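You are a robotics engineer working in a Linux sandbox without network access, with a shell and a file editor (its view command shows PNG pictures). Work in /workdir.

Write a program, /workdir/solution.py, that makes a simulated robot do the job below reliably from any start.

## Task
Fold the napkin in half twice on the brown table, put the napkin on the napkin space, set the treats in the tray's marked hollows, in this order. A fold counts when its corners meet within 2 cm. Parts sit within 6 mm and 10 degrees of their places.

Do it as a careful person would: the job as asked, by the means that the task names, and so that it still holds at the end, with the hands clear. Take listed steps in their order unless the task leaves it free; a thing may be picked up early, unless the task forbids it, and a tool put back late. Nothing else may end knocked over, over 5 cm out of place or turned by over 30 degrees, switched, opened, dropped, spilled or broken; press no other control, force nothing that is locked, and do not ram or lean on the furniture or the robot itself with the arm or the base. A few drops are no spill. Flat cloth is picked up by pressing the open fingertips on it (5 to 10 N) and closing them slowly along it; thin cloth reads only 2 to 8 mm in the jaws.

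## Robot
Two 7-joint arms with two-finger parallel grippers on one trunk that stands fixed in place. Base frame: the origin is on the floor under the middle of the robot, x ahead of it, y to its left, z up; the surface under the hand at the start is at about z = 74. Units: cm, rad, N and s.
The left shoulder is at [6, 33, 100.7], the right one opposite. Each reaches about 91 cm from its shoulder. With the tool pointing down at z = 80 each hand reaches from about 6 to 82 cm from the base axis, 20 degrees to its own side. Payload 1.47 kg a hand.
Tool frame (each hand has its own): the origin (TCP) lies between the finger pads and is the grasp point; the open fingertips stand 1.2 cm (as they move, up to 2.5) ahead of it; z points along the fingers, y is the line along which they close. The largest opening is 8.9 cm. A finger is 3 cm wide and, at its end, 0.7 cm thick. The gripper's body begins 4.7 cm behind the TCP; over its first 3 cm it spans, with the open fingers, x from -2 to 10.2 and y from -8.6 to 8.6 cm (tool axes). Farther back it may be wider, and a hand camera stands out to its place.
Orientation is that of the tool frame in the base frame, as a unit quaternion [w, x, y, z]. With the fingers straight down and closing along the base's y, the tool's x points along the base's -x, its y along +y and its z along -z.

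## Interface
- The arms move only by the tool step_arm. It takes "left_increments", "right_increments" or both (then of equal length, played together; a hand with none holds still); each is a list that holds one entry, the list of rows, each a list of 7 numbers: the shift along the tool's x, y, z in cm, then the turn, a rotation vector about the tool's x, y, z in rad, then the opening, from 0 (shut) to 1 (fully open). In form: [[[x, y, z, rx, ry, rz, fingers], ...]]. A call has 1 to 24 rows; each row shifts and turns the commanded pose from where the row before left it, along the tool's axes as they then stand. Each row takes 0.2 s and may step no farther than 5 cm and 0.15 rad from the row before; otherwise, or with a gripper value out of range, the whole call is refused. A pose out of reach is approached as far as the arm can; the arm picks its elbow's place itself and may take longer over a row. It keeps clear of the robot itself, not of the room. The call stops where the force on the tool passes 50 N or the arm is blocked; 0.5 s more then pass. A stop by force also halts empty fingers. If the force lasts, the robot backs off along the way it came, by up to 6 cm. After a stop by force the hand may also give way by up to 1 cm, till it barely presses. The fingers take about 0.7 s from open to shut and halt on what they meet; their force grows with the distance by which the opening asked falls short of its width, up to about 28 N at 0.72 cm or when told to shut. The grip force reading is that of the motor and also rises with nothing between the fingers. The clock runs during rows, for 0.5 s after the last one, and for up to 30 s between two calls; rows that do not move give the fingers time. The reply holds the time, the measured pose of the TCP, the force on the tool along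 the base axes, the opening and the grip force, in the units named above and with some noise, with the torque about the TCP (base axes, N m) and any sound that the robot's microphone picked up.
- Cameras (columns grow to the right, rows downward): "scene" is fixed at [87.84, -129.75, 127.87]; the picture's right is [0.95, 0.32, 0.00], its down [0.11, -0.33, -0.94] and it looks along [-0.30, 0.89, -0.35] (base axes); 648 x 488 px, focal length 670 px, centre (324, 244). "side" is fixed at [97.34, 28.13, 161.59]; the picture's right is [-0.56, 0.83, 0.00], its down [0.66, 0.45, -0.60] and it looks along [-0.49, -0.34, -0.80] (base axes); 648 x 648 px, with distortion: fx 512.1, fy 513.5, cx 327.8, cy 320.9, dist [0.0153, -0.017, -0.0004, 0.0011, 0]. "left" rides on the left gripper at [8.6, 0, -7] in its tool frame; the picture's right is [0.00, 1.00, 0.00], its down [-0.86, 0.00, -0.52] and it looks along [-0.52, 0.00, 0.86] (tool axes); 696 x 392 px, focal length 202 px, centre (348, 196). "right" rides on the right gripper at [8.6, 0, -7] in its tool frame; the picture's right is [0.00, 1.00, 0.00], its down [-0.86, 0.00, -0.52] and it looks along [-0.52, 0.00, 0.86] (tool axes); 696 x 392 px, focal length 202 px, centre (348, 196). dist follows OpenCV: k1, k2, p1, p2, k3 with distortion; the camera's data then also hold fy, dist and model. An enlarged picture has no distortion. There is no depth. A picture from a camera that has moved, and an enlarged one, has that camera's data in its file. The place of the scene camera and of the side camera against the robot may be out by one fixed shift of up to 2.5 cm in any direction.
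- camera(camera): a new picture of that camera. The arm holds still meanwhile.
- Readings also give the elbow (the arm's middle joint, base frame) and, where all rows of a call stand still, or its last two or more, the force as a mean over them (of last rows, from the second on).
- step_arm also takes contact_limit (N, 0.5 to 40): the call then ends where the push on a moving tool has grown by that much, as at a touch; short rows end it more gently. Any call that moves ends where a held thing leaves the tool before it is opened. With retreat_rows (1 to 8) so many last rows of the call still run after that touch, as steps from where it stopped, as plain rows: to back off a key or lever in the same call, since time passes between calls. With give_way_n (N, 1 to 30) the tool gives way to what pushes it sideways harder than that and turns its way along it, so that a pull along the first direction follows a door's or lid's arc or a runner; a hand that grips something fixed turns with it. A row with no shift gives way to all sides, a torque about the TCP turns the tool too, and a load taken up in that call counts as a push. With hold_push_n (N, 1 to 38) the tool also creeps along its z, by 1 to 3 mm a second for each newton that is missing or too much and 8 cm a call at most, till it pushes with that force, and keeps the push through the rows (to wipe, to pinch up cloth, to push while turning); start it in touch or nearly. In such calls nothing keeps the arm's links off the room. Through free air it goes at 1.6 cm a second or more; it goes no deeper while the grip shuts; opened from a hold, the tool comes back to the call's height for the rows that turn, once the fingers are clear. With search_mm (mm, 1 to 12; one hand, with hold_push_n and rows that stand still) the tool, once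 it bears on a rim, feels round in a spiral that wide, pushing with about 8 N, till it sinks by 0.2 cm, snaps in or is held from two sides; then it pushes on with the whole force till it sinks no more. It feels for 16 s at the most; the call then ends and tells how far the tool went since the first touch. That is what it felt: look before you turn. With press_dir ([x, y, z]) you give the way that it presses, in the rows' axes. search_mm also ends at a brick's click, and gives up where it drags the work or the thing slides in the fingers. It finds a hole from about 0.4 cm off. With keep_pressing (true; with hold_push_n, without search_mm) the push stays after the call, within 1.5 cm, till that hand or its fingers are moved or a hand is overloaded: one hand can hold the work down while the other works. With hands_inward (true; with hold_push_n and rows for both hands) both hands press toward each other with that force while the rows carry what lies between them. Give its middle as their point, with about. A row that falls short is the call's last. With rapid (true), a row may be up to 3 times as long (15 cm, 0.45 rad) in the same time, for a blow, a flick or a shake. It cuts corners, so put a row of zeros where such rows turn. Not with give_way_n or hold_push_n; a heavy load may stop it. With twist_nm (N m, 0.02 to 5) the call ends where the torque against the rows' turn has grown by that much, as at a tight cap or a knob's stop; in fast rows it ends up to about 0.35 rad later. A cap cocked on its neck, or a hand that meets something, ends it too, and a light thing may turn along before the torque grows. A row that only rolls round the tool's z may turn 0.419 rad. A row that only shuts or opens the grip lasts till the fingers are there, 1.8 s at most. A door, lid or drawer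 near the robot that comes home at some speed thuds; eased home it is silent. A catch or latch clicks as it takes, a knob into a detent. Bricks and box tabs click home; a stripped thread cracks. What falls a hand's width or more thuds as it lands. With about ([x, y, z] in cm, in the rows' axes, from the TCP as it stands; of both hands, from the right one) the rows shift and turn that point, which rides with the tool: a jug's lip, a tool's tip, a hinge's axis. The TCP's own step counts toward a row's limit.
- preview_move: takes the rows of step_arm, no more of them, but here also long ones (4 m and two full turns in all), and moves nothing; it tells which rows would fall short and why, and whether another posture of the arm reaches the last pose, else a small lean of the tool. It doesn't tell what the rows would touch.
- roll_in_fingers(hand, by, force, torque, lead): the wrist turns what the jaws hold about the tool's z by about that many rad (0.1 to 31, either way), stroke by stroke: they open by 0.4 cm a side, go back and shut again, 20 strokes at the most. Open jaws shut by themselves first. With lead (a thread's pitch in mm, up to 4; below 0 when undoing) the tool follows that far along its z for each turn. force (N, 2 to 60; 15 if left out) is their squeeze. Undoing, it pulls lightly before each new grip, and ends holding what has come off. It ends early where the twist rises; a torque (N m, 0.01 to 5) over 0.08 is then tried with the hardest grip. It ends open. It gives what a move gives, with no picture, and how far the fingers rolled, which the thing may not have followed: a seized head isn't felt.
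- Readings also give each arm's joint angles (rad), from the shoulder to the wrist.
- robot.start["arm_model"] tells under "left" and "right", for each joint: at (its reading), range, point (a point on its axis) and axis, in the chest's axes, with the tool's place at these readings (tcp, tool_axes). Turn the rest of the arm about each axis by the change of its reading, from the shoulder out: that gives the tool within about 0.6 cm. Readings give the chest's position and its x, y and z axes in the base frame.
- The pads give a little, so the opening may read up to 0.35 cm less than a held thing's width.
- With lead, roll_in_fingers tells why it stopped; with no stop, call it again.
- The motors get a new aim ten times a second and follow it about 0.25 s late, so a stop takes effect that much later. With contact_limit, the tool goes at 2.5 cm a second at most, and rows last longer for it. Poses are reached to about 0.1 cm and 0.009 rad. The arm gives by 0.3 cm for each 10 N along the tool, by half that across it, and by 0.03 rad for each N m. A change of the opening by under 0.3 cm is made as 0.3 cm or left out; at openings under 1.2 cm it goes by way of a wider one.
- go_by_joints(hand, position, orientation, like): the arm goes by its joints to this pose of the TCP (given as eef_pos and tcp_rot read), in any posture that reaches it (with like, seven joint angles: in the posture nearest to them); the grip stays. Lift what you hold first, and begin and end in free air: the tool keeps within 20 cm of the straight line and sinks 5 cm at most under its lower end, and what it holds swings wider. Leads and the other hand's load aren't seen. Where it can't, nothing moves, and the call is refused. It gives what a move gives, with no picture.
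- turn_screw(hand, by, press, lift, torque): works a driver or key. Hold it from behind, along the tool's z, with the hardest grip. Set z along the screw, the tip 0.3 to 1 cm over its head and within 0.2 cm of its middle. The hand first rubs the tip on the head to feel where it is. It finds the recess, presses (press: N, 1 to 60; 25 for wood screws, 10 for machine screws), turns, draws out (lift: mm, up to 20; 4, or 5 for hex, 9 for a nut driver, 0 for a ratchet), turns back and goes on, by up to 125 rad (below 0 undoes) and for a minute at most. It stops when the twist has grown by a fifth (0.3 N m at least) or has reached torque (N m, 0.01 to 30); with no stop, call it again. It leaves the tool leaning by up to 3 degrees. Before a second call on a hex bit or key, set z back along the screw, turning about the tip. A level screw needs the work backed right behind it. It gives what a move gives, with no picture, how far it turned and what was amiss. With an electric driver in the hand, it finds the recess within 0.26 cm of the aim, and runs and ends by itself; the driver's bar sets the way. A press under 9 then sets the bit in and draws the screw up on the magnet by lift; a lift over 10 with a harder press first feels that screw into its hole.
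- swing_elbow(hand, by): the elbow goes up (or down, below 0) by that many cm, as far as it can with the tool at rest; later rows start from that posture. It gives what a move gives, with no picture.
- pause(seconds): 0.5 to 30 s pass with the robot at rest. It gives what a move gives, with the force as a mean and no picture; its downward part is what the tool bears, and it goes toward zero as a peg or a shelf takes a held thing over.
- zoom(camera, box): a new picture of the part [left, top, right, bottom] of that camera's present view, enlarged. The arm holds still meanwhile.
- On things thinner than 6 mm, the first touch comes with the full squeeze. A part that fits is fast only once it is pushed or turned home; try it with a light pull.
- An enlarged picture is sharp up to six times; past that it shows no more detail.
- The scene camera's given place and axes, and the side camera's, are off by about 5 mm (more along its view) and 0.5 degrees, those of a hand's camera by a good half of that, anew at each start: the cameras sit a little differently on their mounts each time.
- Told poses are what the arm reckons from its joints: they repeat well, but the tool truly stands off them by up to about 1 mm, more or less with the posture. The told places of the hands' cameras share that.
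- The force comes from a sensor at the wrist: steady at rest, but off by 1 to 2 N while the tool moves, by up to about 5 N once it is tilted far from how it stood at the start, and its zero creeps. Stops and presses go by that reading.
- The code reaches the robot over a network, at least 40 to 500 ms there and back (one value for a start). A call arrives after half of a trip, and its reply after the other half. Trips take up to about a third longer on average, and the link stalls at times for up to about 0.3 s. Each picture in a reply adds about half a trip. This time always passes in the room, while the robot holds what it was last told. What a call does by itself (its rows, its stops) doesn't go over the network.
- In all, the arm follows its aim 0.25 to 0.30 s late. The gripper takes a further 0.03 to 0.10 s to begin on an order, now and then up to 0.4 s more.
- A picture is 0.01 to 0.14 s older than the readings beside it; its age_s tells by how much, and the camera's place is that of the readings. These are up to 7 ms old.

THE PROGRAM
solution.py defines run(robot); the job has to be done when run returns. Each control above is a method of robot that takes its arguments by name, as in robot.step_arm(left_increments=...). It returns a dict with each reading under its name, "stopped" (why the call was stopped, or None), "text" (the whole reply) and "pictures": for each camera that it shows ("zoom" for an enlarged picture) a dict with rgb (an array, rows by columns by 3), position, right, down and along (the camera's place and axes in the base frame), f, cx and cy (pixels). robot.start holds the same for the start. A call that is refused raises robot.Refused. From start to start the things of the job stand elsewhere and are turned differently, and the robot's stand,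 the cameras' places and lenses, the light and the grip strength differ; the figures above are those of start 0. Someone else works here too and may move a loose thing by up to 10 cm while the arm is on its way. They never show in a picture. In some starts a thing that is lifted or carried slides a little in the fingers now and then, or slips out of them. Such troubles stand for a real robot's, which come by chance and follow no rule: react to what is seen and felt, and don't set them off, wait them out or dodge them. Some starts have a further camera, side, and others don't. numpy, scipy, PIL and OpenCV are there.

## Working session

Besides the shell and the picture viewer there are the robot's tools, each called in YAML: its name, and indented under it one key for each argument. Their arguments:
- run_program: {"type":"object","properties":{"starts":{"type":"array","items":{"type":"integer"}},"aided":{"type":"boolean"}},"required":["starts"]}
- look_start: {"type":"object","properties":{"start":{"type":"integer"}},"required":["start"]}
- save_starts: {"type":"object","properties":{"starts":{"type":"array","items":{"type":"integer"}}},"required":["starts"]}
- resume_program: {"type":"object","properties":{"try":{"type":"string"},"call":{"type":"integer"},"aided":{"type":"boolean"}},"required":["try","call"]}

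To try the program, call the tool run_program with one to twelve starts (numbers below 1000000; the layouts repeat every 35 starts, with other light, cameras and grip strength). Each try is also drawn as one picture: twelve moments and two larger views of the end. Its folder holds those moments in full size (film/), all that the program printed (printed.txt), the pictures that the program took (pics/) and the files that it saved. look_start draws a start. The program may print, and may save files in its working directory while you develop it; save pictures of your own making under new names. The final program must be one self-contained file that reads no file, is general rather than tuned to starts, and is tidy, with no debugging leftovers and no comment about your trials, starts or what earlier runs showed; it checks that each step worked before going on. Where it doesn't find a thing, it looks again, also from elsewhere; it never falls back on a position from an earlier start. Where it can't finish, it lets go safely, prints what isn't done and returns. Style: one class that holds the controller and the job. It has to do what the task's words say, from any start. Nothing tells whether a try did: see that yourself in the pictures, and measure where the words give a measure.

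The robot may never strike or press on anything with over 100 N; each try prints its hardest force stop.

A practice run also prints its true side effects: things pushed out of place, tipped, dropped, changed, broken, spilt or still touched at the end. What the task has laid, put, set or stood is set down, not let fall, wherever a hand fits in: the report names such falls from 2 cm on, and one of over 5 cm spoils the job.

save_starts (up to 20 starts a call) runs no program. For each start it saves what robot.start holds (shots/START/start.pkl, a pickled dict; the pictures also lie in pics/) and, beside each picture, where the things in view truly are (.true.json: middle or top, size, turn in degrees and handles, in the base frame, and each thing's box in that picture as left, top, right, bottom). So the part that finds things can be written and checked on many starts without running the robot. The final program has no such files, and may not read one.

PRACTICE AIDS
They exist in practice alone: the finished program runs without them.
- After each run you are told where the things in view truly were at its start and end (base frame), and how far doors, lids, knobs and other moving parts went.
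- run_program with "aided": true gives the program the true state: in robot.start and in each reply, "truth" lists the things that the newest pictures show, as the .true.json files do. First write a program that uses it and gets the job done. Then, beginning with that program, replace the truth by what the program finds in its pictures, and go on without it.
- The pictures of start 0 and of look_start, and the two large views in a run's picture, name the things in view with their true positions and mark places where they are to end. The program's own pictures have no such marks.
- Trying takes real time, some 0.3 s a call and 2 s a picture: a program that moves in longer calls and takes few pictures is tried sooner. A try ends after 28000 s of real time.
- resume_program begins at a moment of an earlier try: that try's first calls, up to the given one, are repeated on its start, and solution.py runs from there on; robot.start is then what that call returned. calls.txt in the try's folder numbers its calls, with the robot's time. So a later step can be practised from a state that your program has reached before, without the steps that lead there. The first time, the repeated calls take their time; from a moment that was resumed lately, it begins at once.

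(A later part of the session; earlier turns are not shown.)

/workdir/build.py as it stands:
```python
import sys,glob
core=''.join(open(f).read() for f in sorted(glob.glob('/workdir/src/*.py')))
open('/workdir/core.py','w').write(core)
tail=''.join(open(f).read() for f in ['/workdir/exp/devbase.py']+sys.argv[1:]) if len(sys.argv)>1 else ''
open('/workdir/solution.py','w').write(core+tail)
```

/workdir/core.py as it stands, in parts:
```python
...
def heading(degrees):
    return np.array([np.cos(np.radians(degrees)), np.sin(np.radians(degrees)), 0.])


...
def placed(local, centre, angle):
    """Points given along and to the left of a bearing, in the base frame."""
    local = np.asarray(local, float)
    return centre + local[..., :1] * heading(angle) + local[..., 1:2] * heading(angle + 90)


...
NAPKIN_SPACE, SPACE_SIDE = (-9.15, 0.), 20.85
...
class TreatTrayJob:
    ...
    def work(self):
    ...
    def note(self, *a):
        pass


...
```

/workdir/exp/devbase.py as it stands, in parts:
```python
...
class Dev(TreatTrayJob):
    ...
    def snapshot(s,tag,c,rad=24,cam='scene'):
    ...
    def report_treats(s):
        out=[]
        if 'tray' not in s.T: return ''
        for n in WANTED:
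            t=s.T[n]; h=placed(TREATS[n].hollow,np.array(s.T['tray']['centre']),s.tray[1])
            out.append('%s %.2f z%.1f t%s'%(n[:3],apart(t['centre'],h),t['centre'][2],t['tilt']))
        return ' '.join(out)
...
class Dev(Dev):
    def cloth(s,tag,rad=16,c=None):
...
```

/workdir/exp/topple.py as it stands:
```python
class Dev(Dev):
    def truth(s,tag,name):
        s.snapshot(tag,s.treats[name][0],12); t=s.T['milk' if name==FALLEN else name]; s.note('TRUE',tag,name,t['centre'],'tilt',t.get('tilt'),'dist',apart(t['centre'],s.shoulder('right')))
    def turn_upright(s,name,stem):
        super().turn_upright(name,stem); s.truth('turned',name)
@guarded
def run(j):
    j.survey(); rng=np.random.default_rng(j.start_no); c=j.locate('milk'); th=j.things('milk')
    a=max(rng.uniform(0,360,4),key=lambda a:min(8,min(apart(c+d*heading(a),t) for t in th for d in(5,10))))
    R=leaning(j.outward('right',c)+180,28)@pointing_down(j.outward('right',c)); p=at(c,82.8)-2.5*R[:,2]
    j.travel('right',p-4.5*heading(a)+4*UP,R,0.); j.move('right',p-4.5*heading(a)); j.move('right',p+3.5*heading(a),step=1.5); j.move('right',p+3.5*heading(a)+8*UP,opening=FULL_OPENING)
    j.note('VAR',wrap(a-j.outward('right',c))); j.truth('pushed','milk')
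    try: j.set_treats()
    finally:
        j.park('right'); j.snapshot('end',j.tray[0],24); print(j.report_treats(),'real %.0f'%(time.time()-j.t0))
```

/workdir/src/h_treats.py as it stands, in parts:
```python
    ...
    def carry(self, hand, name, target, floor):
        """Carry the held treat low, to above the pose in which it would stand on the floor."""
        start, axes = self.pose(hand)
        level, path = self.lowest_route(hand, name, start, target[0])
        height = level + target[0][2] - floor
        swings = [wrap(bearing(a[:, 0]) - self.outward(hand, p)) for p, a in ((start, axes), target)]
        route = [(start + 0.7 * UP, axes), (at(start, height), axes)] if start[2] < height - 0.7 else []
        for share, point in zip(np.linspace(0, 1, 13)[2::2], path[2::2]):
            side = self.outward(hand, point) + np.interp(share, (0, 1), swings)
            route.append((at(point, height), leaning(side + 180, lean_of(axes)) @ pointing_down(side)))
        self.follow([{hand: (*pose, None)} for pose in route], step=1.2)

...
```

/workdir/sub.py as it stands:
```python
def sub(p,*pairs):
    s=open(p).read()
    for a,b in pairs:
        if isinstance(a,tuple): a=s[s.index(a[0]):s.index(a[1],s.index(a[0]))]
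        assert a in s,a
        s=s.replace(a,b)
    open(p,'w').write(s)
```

```bash
cd /workdir
grep -E 'VAR|fetch|upright|TRUE|STOP|REFUS' runs/047*/log.txt | sed 's/runs.047_start//; s/.log.txt:/ /' | cut -c1-130; grep -h -E 'SHORT' runs/047_start992/log.txt | cut -c1-80 | head -20
```

```text
980 33|56 VAR -106.66
980 34|56 TRUE pushed milk (63.70 -64.70 76.40) tilt 90 dist 65.83
980 49|73 upright 0.00 ((-112.60 -30.00) (-112.60 60.00))
980 58|96 TRUE turned fallen milk (63.90 -64.80 79.20) tilt 0 dist 66.05
981 33|50 VAR 64.68
981 34|50 TRUE pushed milk (67.50 -9.40 76.40) tilt 90 dist 65.88
981 48|66 upright 5.00 ((86.05 -20.00) (86.05 65.00))
981 53|77 fetch right [67.57 -9.32 76.4 ] [ -0. -18.   0.] 14.10 24.98
981 58|90 TRUE turned fallen milk (67.40 -27.40 76.40) tilt 90 dist 61.66
981 61|94 upright 0.00 ((-68.26 60.00) (-68.26 -30.00))
981 70|121 TRUE turned fallen milk (67.40 -27.20 79.20) tilt 0 dist 61.68
981 173|300 STOPPED step_arm stopped in row 16 (right hand): the held thing left the tool; the commanded pose is now the measured 
982 33|58 VAR 88.59
982 34|58 TRUE pushed milk (42.40 10.50 76.40) tilt 90 dist 56.71
982 49|77 upright 0.00 ((125.99 -30.00) (125.99 60.00))
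982 58|99 TRUE turned fallen milk (42.30 10.50 79.20) tilt 0 dist 56.65
982 127|216 STOPPED step_arm stopped in row 9 (right hand): the held thing left the tool; the commanded pose is now the measured o
982 167|277 STOPPED step_arm stopped in row 10 (right hand): the held thing left the tool; the commanded pose is now the measured 
982 187|301 upright 3.81 ((-6.21 35.00) (-6.21 -5.00))
982 197|322 TRUE turned apple (70.10 -28.50 76.40) tilt 0 dist 64.26
983 33|54 VAR -161.09
983 34|54 TRUE pushed milk (63.80 -23.00 76.40) tilt 90 dist 58.67
983 48|70 upright 0.00 ((42.92 60.00) (42.92 -30.00))
983 57|93 TRUE turned fallen milk (63.90 -23.00 79.20) tilt 0 dist 58.77
983 72|115 STOPPED step_arm stopped in row 12 (right hand): the held thing left the tool; the commanded pose is now the measured o
983 102|172 STOPPED step_arm stopped in row 24 (right hand): the held thing left the tool; the commanded pose is now the measured 
983 188|310 STOPPED step_arm stopped in row 9 (right hand): the held thing left the tool; the commanded pose is now the measured o
984 33|56 VAR 140.78
984 34|56 TRUE pushed milk (61.70 -21.70 76.40) tilt 90 dist 56.83
984 49|74 upright 0.00 ((-36.26 60.00) (-36.26 -30.00))
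984 58|98 TRUE turned fallen milk (61.80 -21.70 79.20) tilt 0 dist 56.93
985 33|54 VAR 19.00
985 34|54 TRUE pushed milk (71.90 -49.20 76.40) tilt 90 dist 67.87
985 49|70 upright 20.00 ((-2.64 -5.00) (-2.64 65.00))
985 54|81 fetch right [ 71.96 -49.19  76.4 ] [-12.56  -3.36   0.  ] 14.03 78.85
985 59|93 TRUE turned fallen milk (59.40 -52.60 76.40) tilt 90 dist 56.89
985 62|97 upright 0.00 ((-103.77 60.00) (-103.77 -30.00))
985 71|121 TRUE turned fallen milk (59.50 -52.60 79.20) tilt 0 dist 56.99
988 33|58 VAR -71.49
988 34|58 TRUE pushed milk (76.90 -20.70 76.40) tilt 90 dist 71.96
988 48|74 upright 30.00 ((-59.08 5.00) (-59.08 65.00))
988 53|87 fetch right [ 76.86 -20.82  76.4 ] [-12.73 -12.73   0.  ] 14.14 -21.17
988 58|101 TRUE turned fallen milk (64.00 -33.50 76.40) tilt 90 dist 58.00
988 61|105 upright 0.00 ((-80.45 -30.00) (-80.45 60.00))
988 70|127 TRUE turned fallen milk (63.90 -33.50 79.20) tilt 0 dist 57.90
988 145|263 STOPPED step_arm stopped in row 24 (right hand): the held thing left the tool; the commanded pose is now the measured 
989 33|56 VAR 32.95
989 34|56 TRUE pushed milk (61.90 -10.60 76.40) tilt 90 dist 60.21
989 49|73 upright 0.00 ((57.16 -25.00) (57.16 65.00))
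989 58|98 TRUE turned fallen milk (61.90 -10.70 79.20) tilt 0 dist 60.17
991 33|62 VAR -90.37
991 34|62 TRUE pushed milk (82.00 -25.10 76.40) tilt 90 dist 76.41
991 49|80 upright 180 ()
991 54|91 fetch right [ 82.18 -25.24  76.4 ] [-15.59   9.     0.  ] 32.11 -2.72
991 61|112 TRUE turned fallen milk (66.80 -16.20 76.40) tilt 90 dist 63.08
991 64|117 upright 5.00 ((95.99 45.00) (95.99 -40.00))
991 69|129 fetch right [ 66.9  -16.41  76.4 ] [-0.97 -0.26  0.  ] 13.89 9.26
991 74|139 TRUE turned fallen milk (65.80 -16.50 76.40) tilt 90 dist 62.04
991 77|144 upright 0.00 ((105.36 50.00) (105.36 -40.00))
991 86|168 TRUE turned fallen milk (66.00 -16.60 79.20) tilt 0 dist 62.20
992 37|68 VAR 91.11
992 38|68 TRUE pushed milk (79.40 3.90 76.40) tilt 90 dist 82.16
992 53|87 upright 180 ()
992 60|102 fetch left [79.47  3.58 76.4 ] [-15.59   9.     0.  ] 26.17 13.18
992 68|120 TRUE turned fallen milk (63.70 12.90 76.40) tilt 90 dist 73.74
992 70|123 upright 180 ()
992 77|140 fetch left [63.79 12.51 76.4 ] [ 0.26 -0.97  0.  ] 13.94 12.19
992 85|154 TRUE turned fallen milk (63.80 11.80 76.40) tilt 90 dist 73.14
992 87|156 upright 180 ()
992 94|173 fetch left [63.93 11.53 76.4 ] [ 0.97 -0.26  0.  ] 13.81 -0.23
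992 102|188 TRUE turned fallen milk (64.80 11.40 76.40) tilt 90 dist 73.69
992 104|192 upright 180 ()
992 111|207 fetch left [64.92 11.18 76.4 ] [-0.87  0.5   0.  ] 14.12 -0.33
992 119|221 TRUE turned fallen milk (64.00 11.70 76.40) tilt 90 dist 73.23
992 121|223 upright 180 ()
992 128|237 fetch left [64.05 11.52 76.4 ] [0. 1. 0.] 14.39 0.49
992 136|252 TRUE turned fallen milk (63.90 12.60 76.40) tilt 90 dist 73.71
992 138|254 upright 180 ()
992 145|269 fetch left [64.11 12.35 76.4 ] [-0. -1.  0.] 14.75 0.40
992 153|284 TRUE turned fallen milk (63.90 11.60 76.40) tilt 90 dist 73.09
992 286|508 upright 180 ()
992 293|523 fetch left [63.97 11.34 76.4 ] [ -0. -18.   0.] 14.33 -0.47
992 301|540 TRUE turned fallen milk (63.80 -6.40 76.40) tilt 90 dist 63.64
992 303|543 upright 0.00 ((-52.51 60.00) (-52.51 -30.00))
992 312|567 TRUE turned fallen milk (63.80 -6.50 79.20) tilt 0 dist 63.59
```

```bash
cd /workdir && python - <<'EOF'
from sub import sub
sub('src/h_treats.py',("for pose in route], step=1.2)","for pose in route], step=1.2 if name == 'milk' else 2.5)"))
EOF
cat > exp/job.py <<'EOF'
class Dev(Dev):
    def lead(s,hold,steps): TreatTrayJob.lead(s,hold,steps)
    def move_napkin(s):
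        super().move_napkin(); d=s.napkin[1]; t=s.T['napkin']
        s.note('landed',(np.array(t['centre'])-placed(NAPKIN_SPACE,*s.tray))@np.c_[heading(d),heading(d+90)],'dir',d,'top',t['top_z'])
@guarded
def run(j):
    j.note('VAR',j.start_no%35)
    try: j.work()
    finally:
        j.cloth('end',13); j.snapshot('end',j.tray[0],24); print(*getattr(j,'gaps',[]),j.report_treats(),'real %.0f'%(time.time()-j.t0))
EOF
python build.py exp/job.py; cat means.py al.py
```

```text
import sys,glob,re,numpy as np
np.set_printoptions(precision=2,suppress=True,linewidth=200,floatmode='fixed')
for p in sys.argv[1:]:
  D={}
  for r in sorted(glob.glob(f'runs/{p.split(":")[0]}_*')):
    try: t=open(r+'/log.txt').read()
    except: continue
    v=re.search(r' VAR (.*)',t); v=v[1] if v and ':' in p else ''
    for k in 'strip','square','tray':
        m=re.findall(r'CLOTH %s gap ([\d.]+) along \[(.*?)\] across \[(.*?)\].*top ([\d.]+)'%k,t)
        if not m: continue
        m=m[-1] if k!='strip' else m[0]; al,ac=np.array(m[1].split(),float),np.array(m[2].split(),float)
        if k=='strip': x=[al[0]-al[3],al[1]-al[2],ac[0]-ac[3],ac[1]-ac[2],ac[3],ac[2]]
        else: x=np.r_[al-al.mean(),ac-ac.mean()]
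        if float(m[0])<3: D.setdefault((k,v),[]).append(np.r_[x,float(m[0])])
  for k in sorted(D,key=lambda k:(k[1],['strip','square','tray'].index(k[0]))):
    X=np.array(D[k]); print(p,'%-7s %-6s'%k,len(X),X.mean(0),'sd',X.std(0))
"""per run: corner offsets (along | across, about their mean) of strip, square, tray"""
import sys,glob,re,numpy as np
f=lambda x:' '.join('%4.1f'%v for v in x)
for p in sys.argv[1:]:
  out=[]
  for r in sorted(glob.glob(f'runs/{p}_*')):
    t=open(r+'/log.txt').read(); v=re.search(r' VAR (.*)',t); line=''
    for k in 'strip','square','tray':
        m=re.findall(r'CLOTH %s gap ([\d.]+) along \[(.*?)\] across \[(.*?)\].*top ([\d.]+)'%k,t)
        if not m: continue
        m=m[-1] if k!='strip' else m[0]; al,ac=np.array(m[1].split(),float),np.array(m[2].split(),float)
        if k=='strip': line+=' %s /%s'%(f([al[0]-al[3],al[1]-al[2]]),f([ac[0]-ac[3],ac[1]-ac[2]]))
        else: line+=' | %s /%s =%.1f'%(f(al-al.mean()),f(ac-ac.mean()),float(m[0]))
    out.append('%-4s %4s'%(v and v[1],r.split('start')[1])+line+(' ^%.1f'%(float(m[3])-74.8) if m else ''))
  print('\n'.join(sorted(out)))
```

run_program:
  starts: [1015,1016,1017,1018,1019,1020,1021,1022,1023,1025,1026,1027]
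  aided: true

```text
start 1015: the program ran to its end; ended at 432 s after 197 calls; force stops 0; side effects: none; picture: runs/048_start1015/film.png
truly, at the start (base frame, cm): napkin middle [50.6, 17.4, 74.2], its own corners [[34.8, 33.2, 74.0], [34.2, 2.1, 74.0], [66.2, 1.1, 74.1], [66.8, 33.1, 74.0]], 100% lying open; brown table top [66.0, -5.0, 74.0], turned -90.0 degrees; napkin space top [47.1, -22.0, 74.8], turned -94.0 degrees; wooden treat tray middle [46.5, -31.1, 74.9], turned -94.0 degrees; small milk bottle middle [65.7, -58.3, 79.2], turned 145.0 degrees; mince pie middle [78.3, -30.0, 75.4], turned -69.0 degrees; small orange middle [68.8, -30.3, 76.2], turned 134.0 degrees; small apple middle [78.0, -13.7, 76.4], turned -91.0 degrees; carrot middle [64.8, -11.9, 75.1], turned 25.0 degrees
truly, at the end (base frame, cm): napkin middle [47.4, -22.8, 75.3], its own corners [[54.4, -15.4, 74.9], [54.4, -15.1, 74.8], [54.5, -15.8, 74.8], [54.6, -16.3, 75.1]], 21% lying open; brown table top [66.0, -5.0, 74.0], turned -90.0 degrees; napkin space top [47.1, -22.0, 74.8], turned -94.0 degrees; wooden treat tray middle [46.5, -31.1, 74.9], turned -94.0 degrees; small milk bottle middle [52.2, -41.0, 80.0], turned 109.0 degrees; mince pie middle [41.5, -40.3, 76.2], turned -163.0 degrees; small orange middle [51.6, -48.7, 77.0], turned 112.0 degrees; small apple middle [40.9, -47.7, 77.2], turned 170.0 degrees; carrot middle [46.2, -35.4, 75.9], turned 86.0 degrees
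The napkin lies folded on its space and all treats sit in their hollows.
strip 0.4 square 0.9 square 0.9 tray 1.3 end 1.3 car 0.12 z75.9 t89 pie 0.18 z76.2 t0 app 0.11 z77.2 t0 ora 0.21 z77.0 t0 mil 0.23 z80.0 t0 real 900

start 1016: the program ran to its end; ended at 427 s after 199 calls; force stops 0; side effects: none; picture: runs/048_start1016/film.png
truly, at the start (base frame, cm): napkin middle [60.2, 21.5, 74.2], its own corners [[44.1, 37.1, 74.0], [44.1, 6.0, 74.0], [76.0, 5.5, 74.1], [76.1, 37.5, 74.0]], 100% lying open; brown table top [66.0, 0.0, 74.0], turned -90.0 degrees; napkin space top [48.7, -19.2, 74.8], turned -96.0 degrees; wooden treat tray middle [47.8, -28.3, 74.9], turned -96.0 degrees; small milk bottle middle [67.2, -15.9, 79.2], turned 75.0 degrees; mince pie middle [55.4, 0.3, 75.4], turned 78.0 degrees; small orange middle [66.8, -49.7, 76.2], turned 23.0 degrees; small apple middle [85.3, -27.4, 76.4], turned -6.0 degrees; carrot middle [74.0, -5.0, 75.1], turned 7.0 degrees; white greeting card middle [92.0, -46.0, 79.3], turned -106.0 degrees
truly, at the end (base frame, cm): napkin middle [48.6, -19.0, 75.3], its own corners [[42.4, -11.6, 76.4], [43.5, -10.8, 76.8], [45.0, -10.5, 75.5], [43.3, -11.1, 76.9]], 21% lying open; brown table top [66.0, 0.0, 74.0], turned -90.0 degrees; napkin space top [48.7, -19.2, 74.8], turned -96.0 degrees; wooden treat tray middle [47.8, -28.3, 74.9], turned -96.0 degrees; small milk bottle middle [53.2, -38.6, 80.0], turned -7.0 degrees; mince pie middle [42.4, -37.5, 76.2], turned -52.0 degrees; small orange middle [52.5, -45.9, 77.0], turned 23.0 degrees; small apple middle [41.7, -44.9, 77.2], turned 62.0 degrees; carrot middle [47.5, -32.6, 76.0], turned -96.0 degrees
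The napkin lies folded on its space and all treats sit in their hollows.
strip 0.3 square 1.3 square 1.3 tray 2.9 end 3.0 car 0.18 z76.0 t89 pie 0.09 z76.2 t0 app 0.14 z77.2 t0 ora 0.25 z77.0 t0 mil 0.22 z80.0 t0 real 1080

start 1017: the program ran to its end; ended at 351 s after 194 calls; force stops 0; side effects: none; picture: runs/048_start1017/film.png
truly, at the start (base frame, cm): napkin middle [47.8, 33.0, 74.2], its own corners [[34.8, 51.2, 74.0], [29.2, 20.7, 74.0], [60.5, 14.4, 74.1], [66.4, 45.8, 74.0]], 100% lying open; brown table top [61.0, 10.0, 74.0], turned -90.0 degrees; napkin space top [41.0, -12.1, 74.8], turned -93.0 degrees; wooden treat tray middle [40.5, -21.2, 74.9], turned -93.0 degrees; small milk bottle middle [46.3, 5.1, 79.2], turned 27.0 degrees; mince pie middle [66.3, -12.5, 75.4], turned 120.0 degrees; small orange middle [61.5, -43.0, 76.2], turned -112.0 degrees; small apple middle [70.4, -28.8, 76.4], turned -165.0 degrees; carrot middle [63.4, -1.3, 75.1], turned 2.0 degrees
truly, at the end (base frame, cm): napkin middle [40.7, -12.1, 75.1], its own corners [[34.4, -4.1, 74.9], [33.6, -4.8, 74.8], [33.8, -4.6, 74.8], [34.5, -4.1, 74.9]], 22% lying open; brown table top [61.0, 10.0, 74.0], turned -90.0 degrees; napkin space top [41.0, -12.1, 74.8], turned -93.0 degrees; wooden treat tray middle [40.5, -21.2, 74.9], turned -93.0 degrees; small milk bottle middle [46.3, -31.1, 80.0], turned -75.0 degrees; mince pie middle [35.7, -30.4, 76.2], turned 5.0 degrees; small orange middle [45.9, -38.5, 77.0], turned -109.0 degrees; small apple middle [35.2, -37.9, 77.2], turned -79.0 degrees; carrot middle [40.4, -25.6, 75.9], turned -93.0 degrees
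The napkin lies folded on its space and all treats sit in their hollows.
strip 0.3 square 1.8 square 1.8 tray 1.1 end 1.1 car 0.14 z75.9 t89 pie 0.27 z76.2 t0 app 0.13 z77.2 t0 ora 0.14 z77.0 t0 mil 0.14 z80.0 t0 real 819

start 1018: the program ran to its end; ended at 369 s after 199 calls; force stops 0; side effects: none; picture: runs/048_start1018/film.png
truly, at the start (base frame, cm): napkin middle [44.7, 30.1, 74.2], its own corners [[27.3, 44.2, 74.0], [30.0, 13.2, 74.0], [61.9, 15.6, 74.1], [59.2, 47.4, 74.0]], 100% lying open; brown table top [61.0, 5.0, 74.0], turned -90.0 degrees; napkin space top [42.1, -15.2, 74.8], turned -92.0 degrees; wooden treat tray middle [41.8, -24.3, 74.9], turned -92.0 degrees; small milk bottle middle [68.8, -18.4, 79.2], turned 52.0 degrees; mince pie middle [59.8, -11.5, 75.4], turned -129.0 degrees; small orange middle [69.5, -33.1, 76.2], turned 64.0 degrees; small apple middle [73.4, 6.1, 76.4], turned -31.0 degrees; carrot middle [64.9, 1.6, 75.1], turned 8.0 degrees; white greeting card middle [87.0, -41.0, 79.3], turned -106.0 degrees
truly, at the end (base frame, cm): napkin middle [42.1, -14.6, 75.5], its own corners [[48.9, -7.0, 75.2], [48.3, -6.8, 75.3], [48.8, -6.8, 74.8], [49.4, -7.9, 75.2]], 21% lying open; brown table top [61.0, 5.0, 74.0], turned -90.0 degrees; napkin space top [42.1, -15.2, 74.8], turned -92.0 degrees; wooden treat tray middle [41.8, -24.4, 74.9], turned -92.0 degrees; small milk bottle middle [47.7, -34.1, 80.0], turned -22.0 degrees; mince pie middle [37.0, -33.8, 76.2], turned 117.0 degrees; small orange middle [47.5, -41.6, 77.0], turned 53.0 degrees; small apple middle [36.7, -41.3, 77.2], turned 13.0 degrees; carrot middle [41.8, -28.6, 75.9], turned -93.0 degrees
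The napkin lies folded on its space and all treats sit in their hollows.
strip 0.4 square 1.0 square 1.0 tray 1.6 end 1.6 car 0.28 z75.9 t89 pie 0.08 z76.2 t0 app 0.08 z77.2 t0 ora 0.17 z77.0 t0 mil 0.17 z80.0 t0 real 818

start 1019: the program ran to its end; ended at 366 s after 195 calls; force stops 0; side effects: none; picture: runs/048_start1019/film.png
truly, at the start (base frame, cm): napkin middle [47.6, 19.6, 74.2], its own corners [[37.4, 39.5, 74.0], [27.4, 10.0, 74.0], [57.5, -0.6, 74.1], [67.8, 29.7, 74.0]], 100% lying open; brown table top [61.0, -5.0, 74.0], turned -90.0 degrees; napkin space top [41.6, -18.1, 74.8], turned -90.0 degrees; wooden treat tray middle [41.6, -27.2, 74.9], turned -90.0 degrees; small milk bottle middle [67.2, -25.6, 79.2], turned 177.0 degrees; mince pie middle [73.5, -44.6, 75.4], turned 123.0 degrees; small orange middle [60.3, -48.5, 76.2], turned 57.0 degrees; small apple middle [58.7, -37.7, 76.4], turned -168.0 degrees; carrot middle [69.2, -11.1, 75.1], turned 17.0 degrees
truly, at the end (base frame, cm): napkin middle [41.9, -18.1, 75.1], its own corners [[50.1, -12.0, 74.8], [49.1, -11.5, 74.8], [49.2, -12.1, 74.8], [49.7, -11.7, 75.2]], 21% lying open; brown table top [61.0, -5.0, 74.0], turned -90.0 degrees; napkin space top [41.6, -18.1, 74.8], turned -90.0 degrees; wooden treat tray middle [41.6, -27.2, 74.9], turned -90.0 degrees; small milk bottle middle [47.9, -36.8, 80.0], turned 114.0 degrees; mince pie middle [37.2, -36.8, 76.2], turned 47.0 degrees; small orange middle [48.1, -44.5, 77.0], turned 60.0 degrees; small apple middle [37.1, -44.3, 77.2], turned 117.0 degrees; carrot middle [41.7, -31.6, 75.9], turned -90.0 degrees
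The napkin lies folded on its space and all treats sit in their hollows.
strip 0.3 square 0.9 square 0.9 tray 1.1 end 1.1 car 0.09 z75.9 t89 pie 0.08 z76.2 t0 app 0.07 z77.2 t0 ora 0.38 z77.0 t1 mil 0.08 z80.0 t0 real 843

start 1020: the program ran to its end; ended at 351 s after 203 calls; force stops 0; side effects: none; picture: runs/048_start1020/film.png
truly, at the start (base frame, cm): napkin middle [58.3, 21.1, 74.2], its own corners [[47.5, 40.7, 74.0], [38.4, 11.0, 74.0], [68.8, 1.2, 74.1], [78.2, 31.7, 74.0]], 100% lying open; brown table top [71.0, -5.0, 74.0], turned -90.0 degrees; napkin space top [52.2, -12.9, 74.8], turned -90.0 degrees; wooden treat tray middle [52.3, -22.0, 74.9], turned -90.0 degrees; small milk bottle middle [65.3, -48.9, 79.2], turned -101.0 degrees; mince pie middle [85.8, -33.3, 75.4], turned -131.0 degrees; small orange middle [77.8, -24.0, 76.2], turned -39.0 degrees; small apple middle [67.6, -60.7, 76.4], turned 44.0 degrees; carrot middle [68.9, -15.4, 75.1], turned -10.0 degrees
truly, at the end (base frame, cm): napkin middle [52.2, -12.4, 75.3], its own corners [[58.8, -4.5, 75.0], [58.3, -4.4, 75.1], [59.3, -5.0, 74.8], [58.0, -5.2, 75.6]], 20% lying open; brown table top [71.0, -5.0, 74.0], turned -90.0 degrees; napkin space top [52.2, -12.9, 74.8], turned -90.0 degrees; wooden treat tray middle [52.3, -22.0, 74.9], turned -90.0 degrees; small milk bottle middle [58.7, -31.6, 80.0], turned -95.0 degrees; mince pie middle [47.8, -31.6, 76.2], turned -50.0 degrees; small orange middle [58.6, -39.0, 77.0], turned -2.0 degrees; small apple middle [47.9, -38.9, 77.2], turned 139.0 degrees; carrot middle [52.3, -26.2, 75.9], turned -89.0 degrees
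The napkin lies folded on its space and all treats sit in their hollows.
strip 0.3 square 1.2 square 1.2 tray 1.7 end 1.5 car 0.23 z75.9 t89 pie 0.08 z76.2 t0 app 0.16 z77.2 t0 ora 0.01 z77.0 t0 mil 0.14 z80.0 t0 real 1090

start 1021: the program ran to its end; ended at 399 s after 210 calls; force stops 0; side effects: none; picture: runs/048_start1021/film.png
truly, at the start (base frame, cm): napkin middle [46.8, 30.6, 74.2], its own corners [[32.1, 47.5, 74.0], [29.4, 16.5, 74.0], [61.3, 13.3, 74.1], [64.0, 45.1, 74.0]], 100% lying open; brown table top [61.0, 5.0, 74.0], turned -90.0 degrees; napkin space top [43.3, -34.4, 74.8], turned 94.0 degrees; wooden treat tray middle [42.7, -25.3, 74.9], turned 94.0 degrees; small milk bottle middle [65.0, -17.1, 79.2], turned -48.0 degrees; mince pie middle [49.6, 4.1, 75.4], turned 103.0 degrees; small orange middle [67.1, -28.0, 76.2], turned 45.0 degrees; small apple middle [72.4, -2.2, 76.4], turned 96.0 degrees; carrot middle [65.1, 0.5, 75.1], turned -9.0 degrees
truly, at the end (base frame, cm): napkin middle [43.7, -34.0, 75.3], its own corners [[37.1, -41.9, 74.8], [37.1, -41.5, 74.8], [37.5, -42.0, 74.8], [36.8, -40.9, 75.0]], 21% lying open; brown table top [61.0, 5.0, 74.0], turned -90.0 degrees; napkin space top [43.3, -34.4, 74.8], turned 94.0 degrees; wooden treat tray middle [42.7, -25.3, 74.9], turned 94.0 degrees; small milk bottle middle [35.9, -16.2, 80.0], turned 17.0 degrees; mince pie middle [46.8, -15.5, 76.2], turned 147.0 degrees; small orange middle [35.5, -8.5, 77.0], turned 40.0 degrees; small apple middle [46.3, -8.0, 77.2], turned 140.0 degrees; carrot middle [42.7, -20.8, 76.0], turned -86.0 degrees
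The napkin lies folded on its space and all treats sit in their hollows.
strip 0.4 square 0.9 square 0.9 tray 1.3 end 1.3 car 0.29 z76.0 t89 pie 0.24 z76.2 t0 app 0.20 z77.2 t0 ora 0.22 z77.0 t0 mil 0.10 z80.0 t0 real 909

start 1022: the program ran to its end; ended at 358 s after 198 calls; force stops 0; side effects: none; picture: runs/048_start1022/film.png
truly, at the start (base frame, cm): napkin middle [56.4, 20.9, 74.2], its own corners [[35.8, 29.6, 74.0], [47.0, 0.6, 74.0], [77.0, 11.8, 74.1], [65.4, 41.6, 74.0]], 100% lying open; brown table top [66.0, -5.0, 74.0], turned -90.0 degrees; napkin space top [44.4, -21.4, 74.8], turned -87.0 degrees; wooden treat tray middle [44.8, -30.5, 74.9], turned -87.0 degrees; small milk bottle middle [65.6, -55.0, 79.2], turned 137.0 degrees; mince pie middle [64.4, -28.0, 75.4], turned -146.0 degrees; small orange middle [66.1, -45.3, 76.2], turned 88.0 degrees; small apple middle [81.1, -13.1, 76.4], turned 45.0 degrees; carrot middle [69.7, -16.3, 75.1], turned -17.0 degrees
truly, at the end (base frame, cm): napkin middle [44.2, -21.6, 75.4], its own corners [[50.8, -13.9, 75.8], [51.1, -13.6, 75.8], [51.7, -14.6, 75.5], [50.5, -14.1, 75.8]], 21% lying open; brown table top [66.0, -5.0, 74.0], turned -90.0 degrees; napkin space top [44.4, -21.4, 74.8], turned -87.0 degrees; wooden treat tray middle [44.8, -30.5, 74.9], turned -87.0 degrees; small milk bottle middle [51.3, -40.0, 80.0], turned 98.0 degrees; mince pie middle [40.7, -40.5, 76.2], turned 116.0 degrees; small orange middle [51.9, -47.4, 77.0], turned 112.0 degrees; small apple middle [41.1, -48.0, 77.2], turned -53.0 degrees; carrot middle [45.3, -35.2, 75.9], turned -88.0 degrees
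The napkin lies folded on its space and all treats sit in their hollows.
strip 0.2 square 1.2 square 1.2 tray 1.3 end 1.3 car 0.41 z75.9 t89 pie 0.20 z76.2 t0 app 0.30 z77.2 t0 ora 0.23 z77.0 t0 mil 0.19 z80.0 t0 real 795

start 1023: the program ran to its end; ended at 384 s after 204 calls; force stops 0; side effects: none; picture: runs/048_start1023/film.png
truly, at the start (base frame, cm): napkin middle [52.6, 33.0, 74.2], its own corners [[36.1, 48.1, 74.0], [37.0, 17.0, 74.0], [68.9, 17.5, 74.1], [68.0, 49.5, 74.0]], 100% lying open; brown table top [61.0, 10.0, 74.0], turned -90.0 degrees; napkin space top [41.5, -7.8, 74.8], turned -89.0 degrees; wooden treat tray middle [41.7, -17.0, 74.9], turned -89.0 degrees; small milk bottle middle [73.7, -14.8, 79.2], turned -47.0 degrees; mince pie middle [62.7, -14.3, 75.4], turned -149.0 degrees; small orange middle [74.8, -29.2, 76.2], turned 154.0 degrees; small apple middle [75.5, 5.7, 76.4], turned 9.0 degrees; carrot middle [65.5, -0.7, 75.1], turned 36.0 degrees
truly, at the end (base frame, cm): napkin middle [41.6, -8.0, 75.3], its own corners [[48.6, -1.0, 75.2], [48.2, -0.5, 75.3], [47.7, -0.2, 74.8], [48.3, -1.0, 75.3]], 20% lying open; brown table top [61.0, 10.0, 74.0], turned -90.0 degrees; napkin space top [41.5, -7.8, 74.8], turned -89.0 degrees; wooden treat tray middle [41.7, -17.0, 74.9], turned -89.0 degrees; small milk bottle middle [48.3, -26.6, 80.0], turned -114.0 degrees; mince pie middle [37.5, -26.8, 76.2], turned 125.0 degrees; small orange middle [48.5, -34.0, 77.0], turned 149.0 degrees; small apple middle [37.6, -34.3, 77.2], turned 57.0 degrees; carrot middle [41.9, -21.5, 75.9], turned 92.0 degrees
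The napkin lies folded on its space and all treats sit in their hollows.
strip 0.3 square 1.3 square 1.3 tray 1.1 end 1.3 car 0.13 z75.9 t89 pie 0.14 z76.2 t0 app 0.20 z77.2 t0 ora 0.28 z77.0 t0 mil 0.24 z80.0 t0 real 899

start 1025: the program ran to its end; ended at 370 s after 198 calls; force stops 0; side effects: none; picture: runs/048_start1025/film.png
truly, at the start (base frame, cm): napkin middle [58.2, 27.3, 74.2], its own corners [[43.1, 43.8, 74.0], [41.2, 12.5, 74.0], [73.1, 10.9, 74.0], [75.1, 42.1, 74.0]], 100% lying open; brown table top [66.0, 5.0, 74.0], turned -90.0 degrees; napkin space top [50.8, -20.9, 74.8], turned -99.0 degrees; wooden treat tray middle [49.4, -29.9, 74.9], turned -99.0 degrees; small milk bottle middle [70.4, -34.9, 79.2], turned 169.0 degrees; mince pie middle [56.3, -0.7, 75.4], turned -111.0 degrees; small orange middle [72.4, -21.4, 76.2], turned -67.0 degrees; small apple middle [69.4, -11.2, 76.4], turned -137.0 degrees; carrot middle [72.3, 5.8, 75.2], turned -1.0 degrees
truly, at the end (base frame, cm): napkin middle [51.1, -20.2, 75.3], its own corners [[45.5, -12.0, 74.8], [45.9, -11.8, 74.8], [46.6, -11.5, 74.9], [47.4, -11.5, 75.3]], 22% lying open; brown table top [66.0, 5.0, 74.0], turned -90.0 degrees; napkin space top [50.8, -20.9, 74.8], turned -99.0 degrees; wooden treat tray middle [49.4, -29.9, 74.9], turned -99.0 degrees; small milk bottle middle [54.2, -40.3, 80.0], turned 102.0 degrees; mince pie middle [43.4, -38.8, 76.2], turned 117.0 degrees; small orange middle [52.9, -47.7, 77.0], turned -84.0 degrees; small apple middle [42.3, -46.0, 77.2], turned 114.0 degrees; carrot middle [48.8, -34.0, 76.0], turned -99.0 degrees
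The napkin lies folded on its space and all treats sit in their hollows.
strip 0.4 square 1.8 square 1.8 tray 2.1 end 2.0 car 0.29 z76.0 t89 pie 0.11 z76.2 t0 app 0.02 z77.2 t0 ora 0.03 z77.0 t0 mil 0.19 z80.0 t0 real 1002

start 1026: the program ran to its end; ended at 359 s after 197 calls; force stops 0; side effects: none; picture: runs/048_start1026/film.png
truly, at the start (base frame, cm): napkin middle [56.3, 29.7, 74.2], its own corners [[45.3, 49.2, 74.0], [36.4, 19.4, 74.0], [67.0, 9.8, 74.1], [76.1, 40.5, 74.0]], 100% lying open; brown table top [66.0, 5.0, 74.0], turned -90.0 degrees; napkin space top [45.8, -17.7, 74.8], turned -88.0 degrees; wooden treat tray middle [46.1, -26.8, 74.9], turned -88.0 degrees; small milk bottle middle [81.0, -18.6, 79.2], turned -36.0 degrees; mince pie middle [52.4, 0.1, 75.4], turned -9.0 degrees; small orange middle [71.7, -27.6, 76.2], turned -61.0 degrees; small apple middle [77.9, -6.8, 76.4], turned 67.0 degrees; carrot middle [67.9, 0.8, 75.1], turned 15.0 degrees
truly, at the end (base frame, cm): napkin middle [45.2, -17.8, 75.3], its own corners [[52.2, -25.2, 74.9], [52.4, -25.0, 74.9], [52.4, -25.1, 74.8], [52.0, -24.7, 74.9]], 21% lying open; brown table top [66.0, 5.0, 74.0], turned -90.0 degrees; napkin space top [44.7, -17.6, 74.8], turned -87.0 degrees; wooden treat tray middle [45.1, -26.8, 74.9], turned -87.0 degrees; small milk bottle middle [51.8, -36.0, 80.0], turned -101.0 degrees; mince pie middle [41.1, -36.7, 76.2], turned -131.0 degrees; small orange middle [52.1, -43.6, 77.0], turned -79.0 degrees; small apple middle [41.4, -44.0, 77.2], turned -21.0 degrees; carrot middle [45.4, -31.2, 75.9], turned -87.0 degrees
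The napkin lies folded on its space and all treats sit in their hollows.
strip 0.2 square 1.2 square 1.2 tray 0.6 end 0.6 car 0.10 z75.9 t89 pie 0.11 z76.2 t0 app 0.03 z77.2 t0 ora 0.08 z77.0 t0 mil 0.15 z80.0 t0 real 766

start 1027: the program ran to its end; ended at 364 s after 199 calls; force stops 0; side effects: none; picture: runs/048_start1027/film.png
truly, at the start (base frame, cm): napkin middle [48.8, 35.9, 74.2], its own corners [[31.1, 49.6, 74.0], [34.5, 18.6, 74.0], [66.4, 21.8, 74.1], [62.8, 53.5, 74.0]], 100% lying open; brown table top [66.0, 10.0, 74.0], turned -90.0 degrees; napkin space top [44.3, 1.4, 74.8], turned -89.0 degrees; wooden treat tray middle [44.5, -7.8, 74.9], turned -89.0 degrees; small milk bottle middle [81.0, -2.7, 79.2], turned -122.0 degrees; mince pie middle [78.7, -17.0, 75.4], turned -76.0 degrees; small orange middle [61.8, -37.7, 76.2], turned 35.0 degrees; small apple middle [66.8, -17.0, 76.4], turned 43.0 degrees; carrot middle [67.4, -1.9, 75.1], turned 27.0 degrees
truly, at the end (base frame, cm): napkin middle [44.3, 1.4, 75.3], its own corners [[51.7, 8.4, 75.3], [51.9, 7.2, 75.6], [51.4, 7.8, 75.3], [52.1, 7.5, 75.9]], 21% lying open; brown table top [66.0, 10.0, 74.0], turned -90.0 degrees; napkin space top [44.3, 1.4, 74.8], turned -89.0 degrees; wooden treat tray middle [44.5, -7.8, 74.9], turned -89.0 degrees; small milk bottle middle [50.9, -17.3, 80.0], turned -82.0 degrees; mince pie middle [40.1, -17.4, 76.2], turned -4.0 degrees; small orange middle [51.1, -24.6, 77.0], turned 50.0 degrees; small apple middle [40.2, -24.8, 77.2], turned 101.0 degrees; carrot middle [44.7, -12.1, 75.9], turned 91.0 degrees
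The napkin lies folded on its space and all treats sit in their hollows.
strip 0.3 square 1.6 square 1.6 tray 1.3 end 1.3 car 0.20 z75.9 t89 pie 0.08 z76.2 t0 app 0.08 z77.2 t0 ora 0.25 z77.0 t0 mil 0.10 z80.0 t0 real 868
```

```bash
cd /workdir && ls && wc -l src/*.py
```

```text
__pycache__
al.py
ana.py
build.py
cl.py
core.py
corr.py
counter.txt
data.py
dev.py
exp
kin.py
means.py
modes.py
mont.py
mounts.pkl
pics
prep.py
runs
shots
solution.py
src
stage.py
start0
stats.py
sub.py
t1.py
t10.py
t11.py
t12.py
t13.py
t14.py
t15.py
t2.py
t3.py
t4.py
t5.py
t6.py
t7.py
t8.py
t9.py
tools_truth.py
tplan.py
tplan2.py
tv.py
v
  284 src/a_head.py
  131 src/b_motion.py
   68 src/c_camera.py
   58 src/d_napkin_vision.py
  123 src/e_thing_vision.py
   57 src/f_survey.py
  193 src/g_cloth.py
  310 src/h_treats.py
   32 src/i_job.py
 1256 total
```

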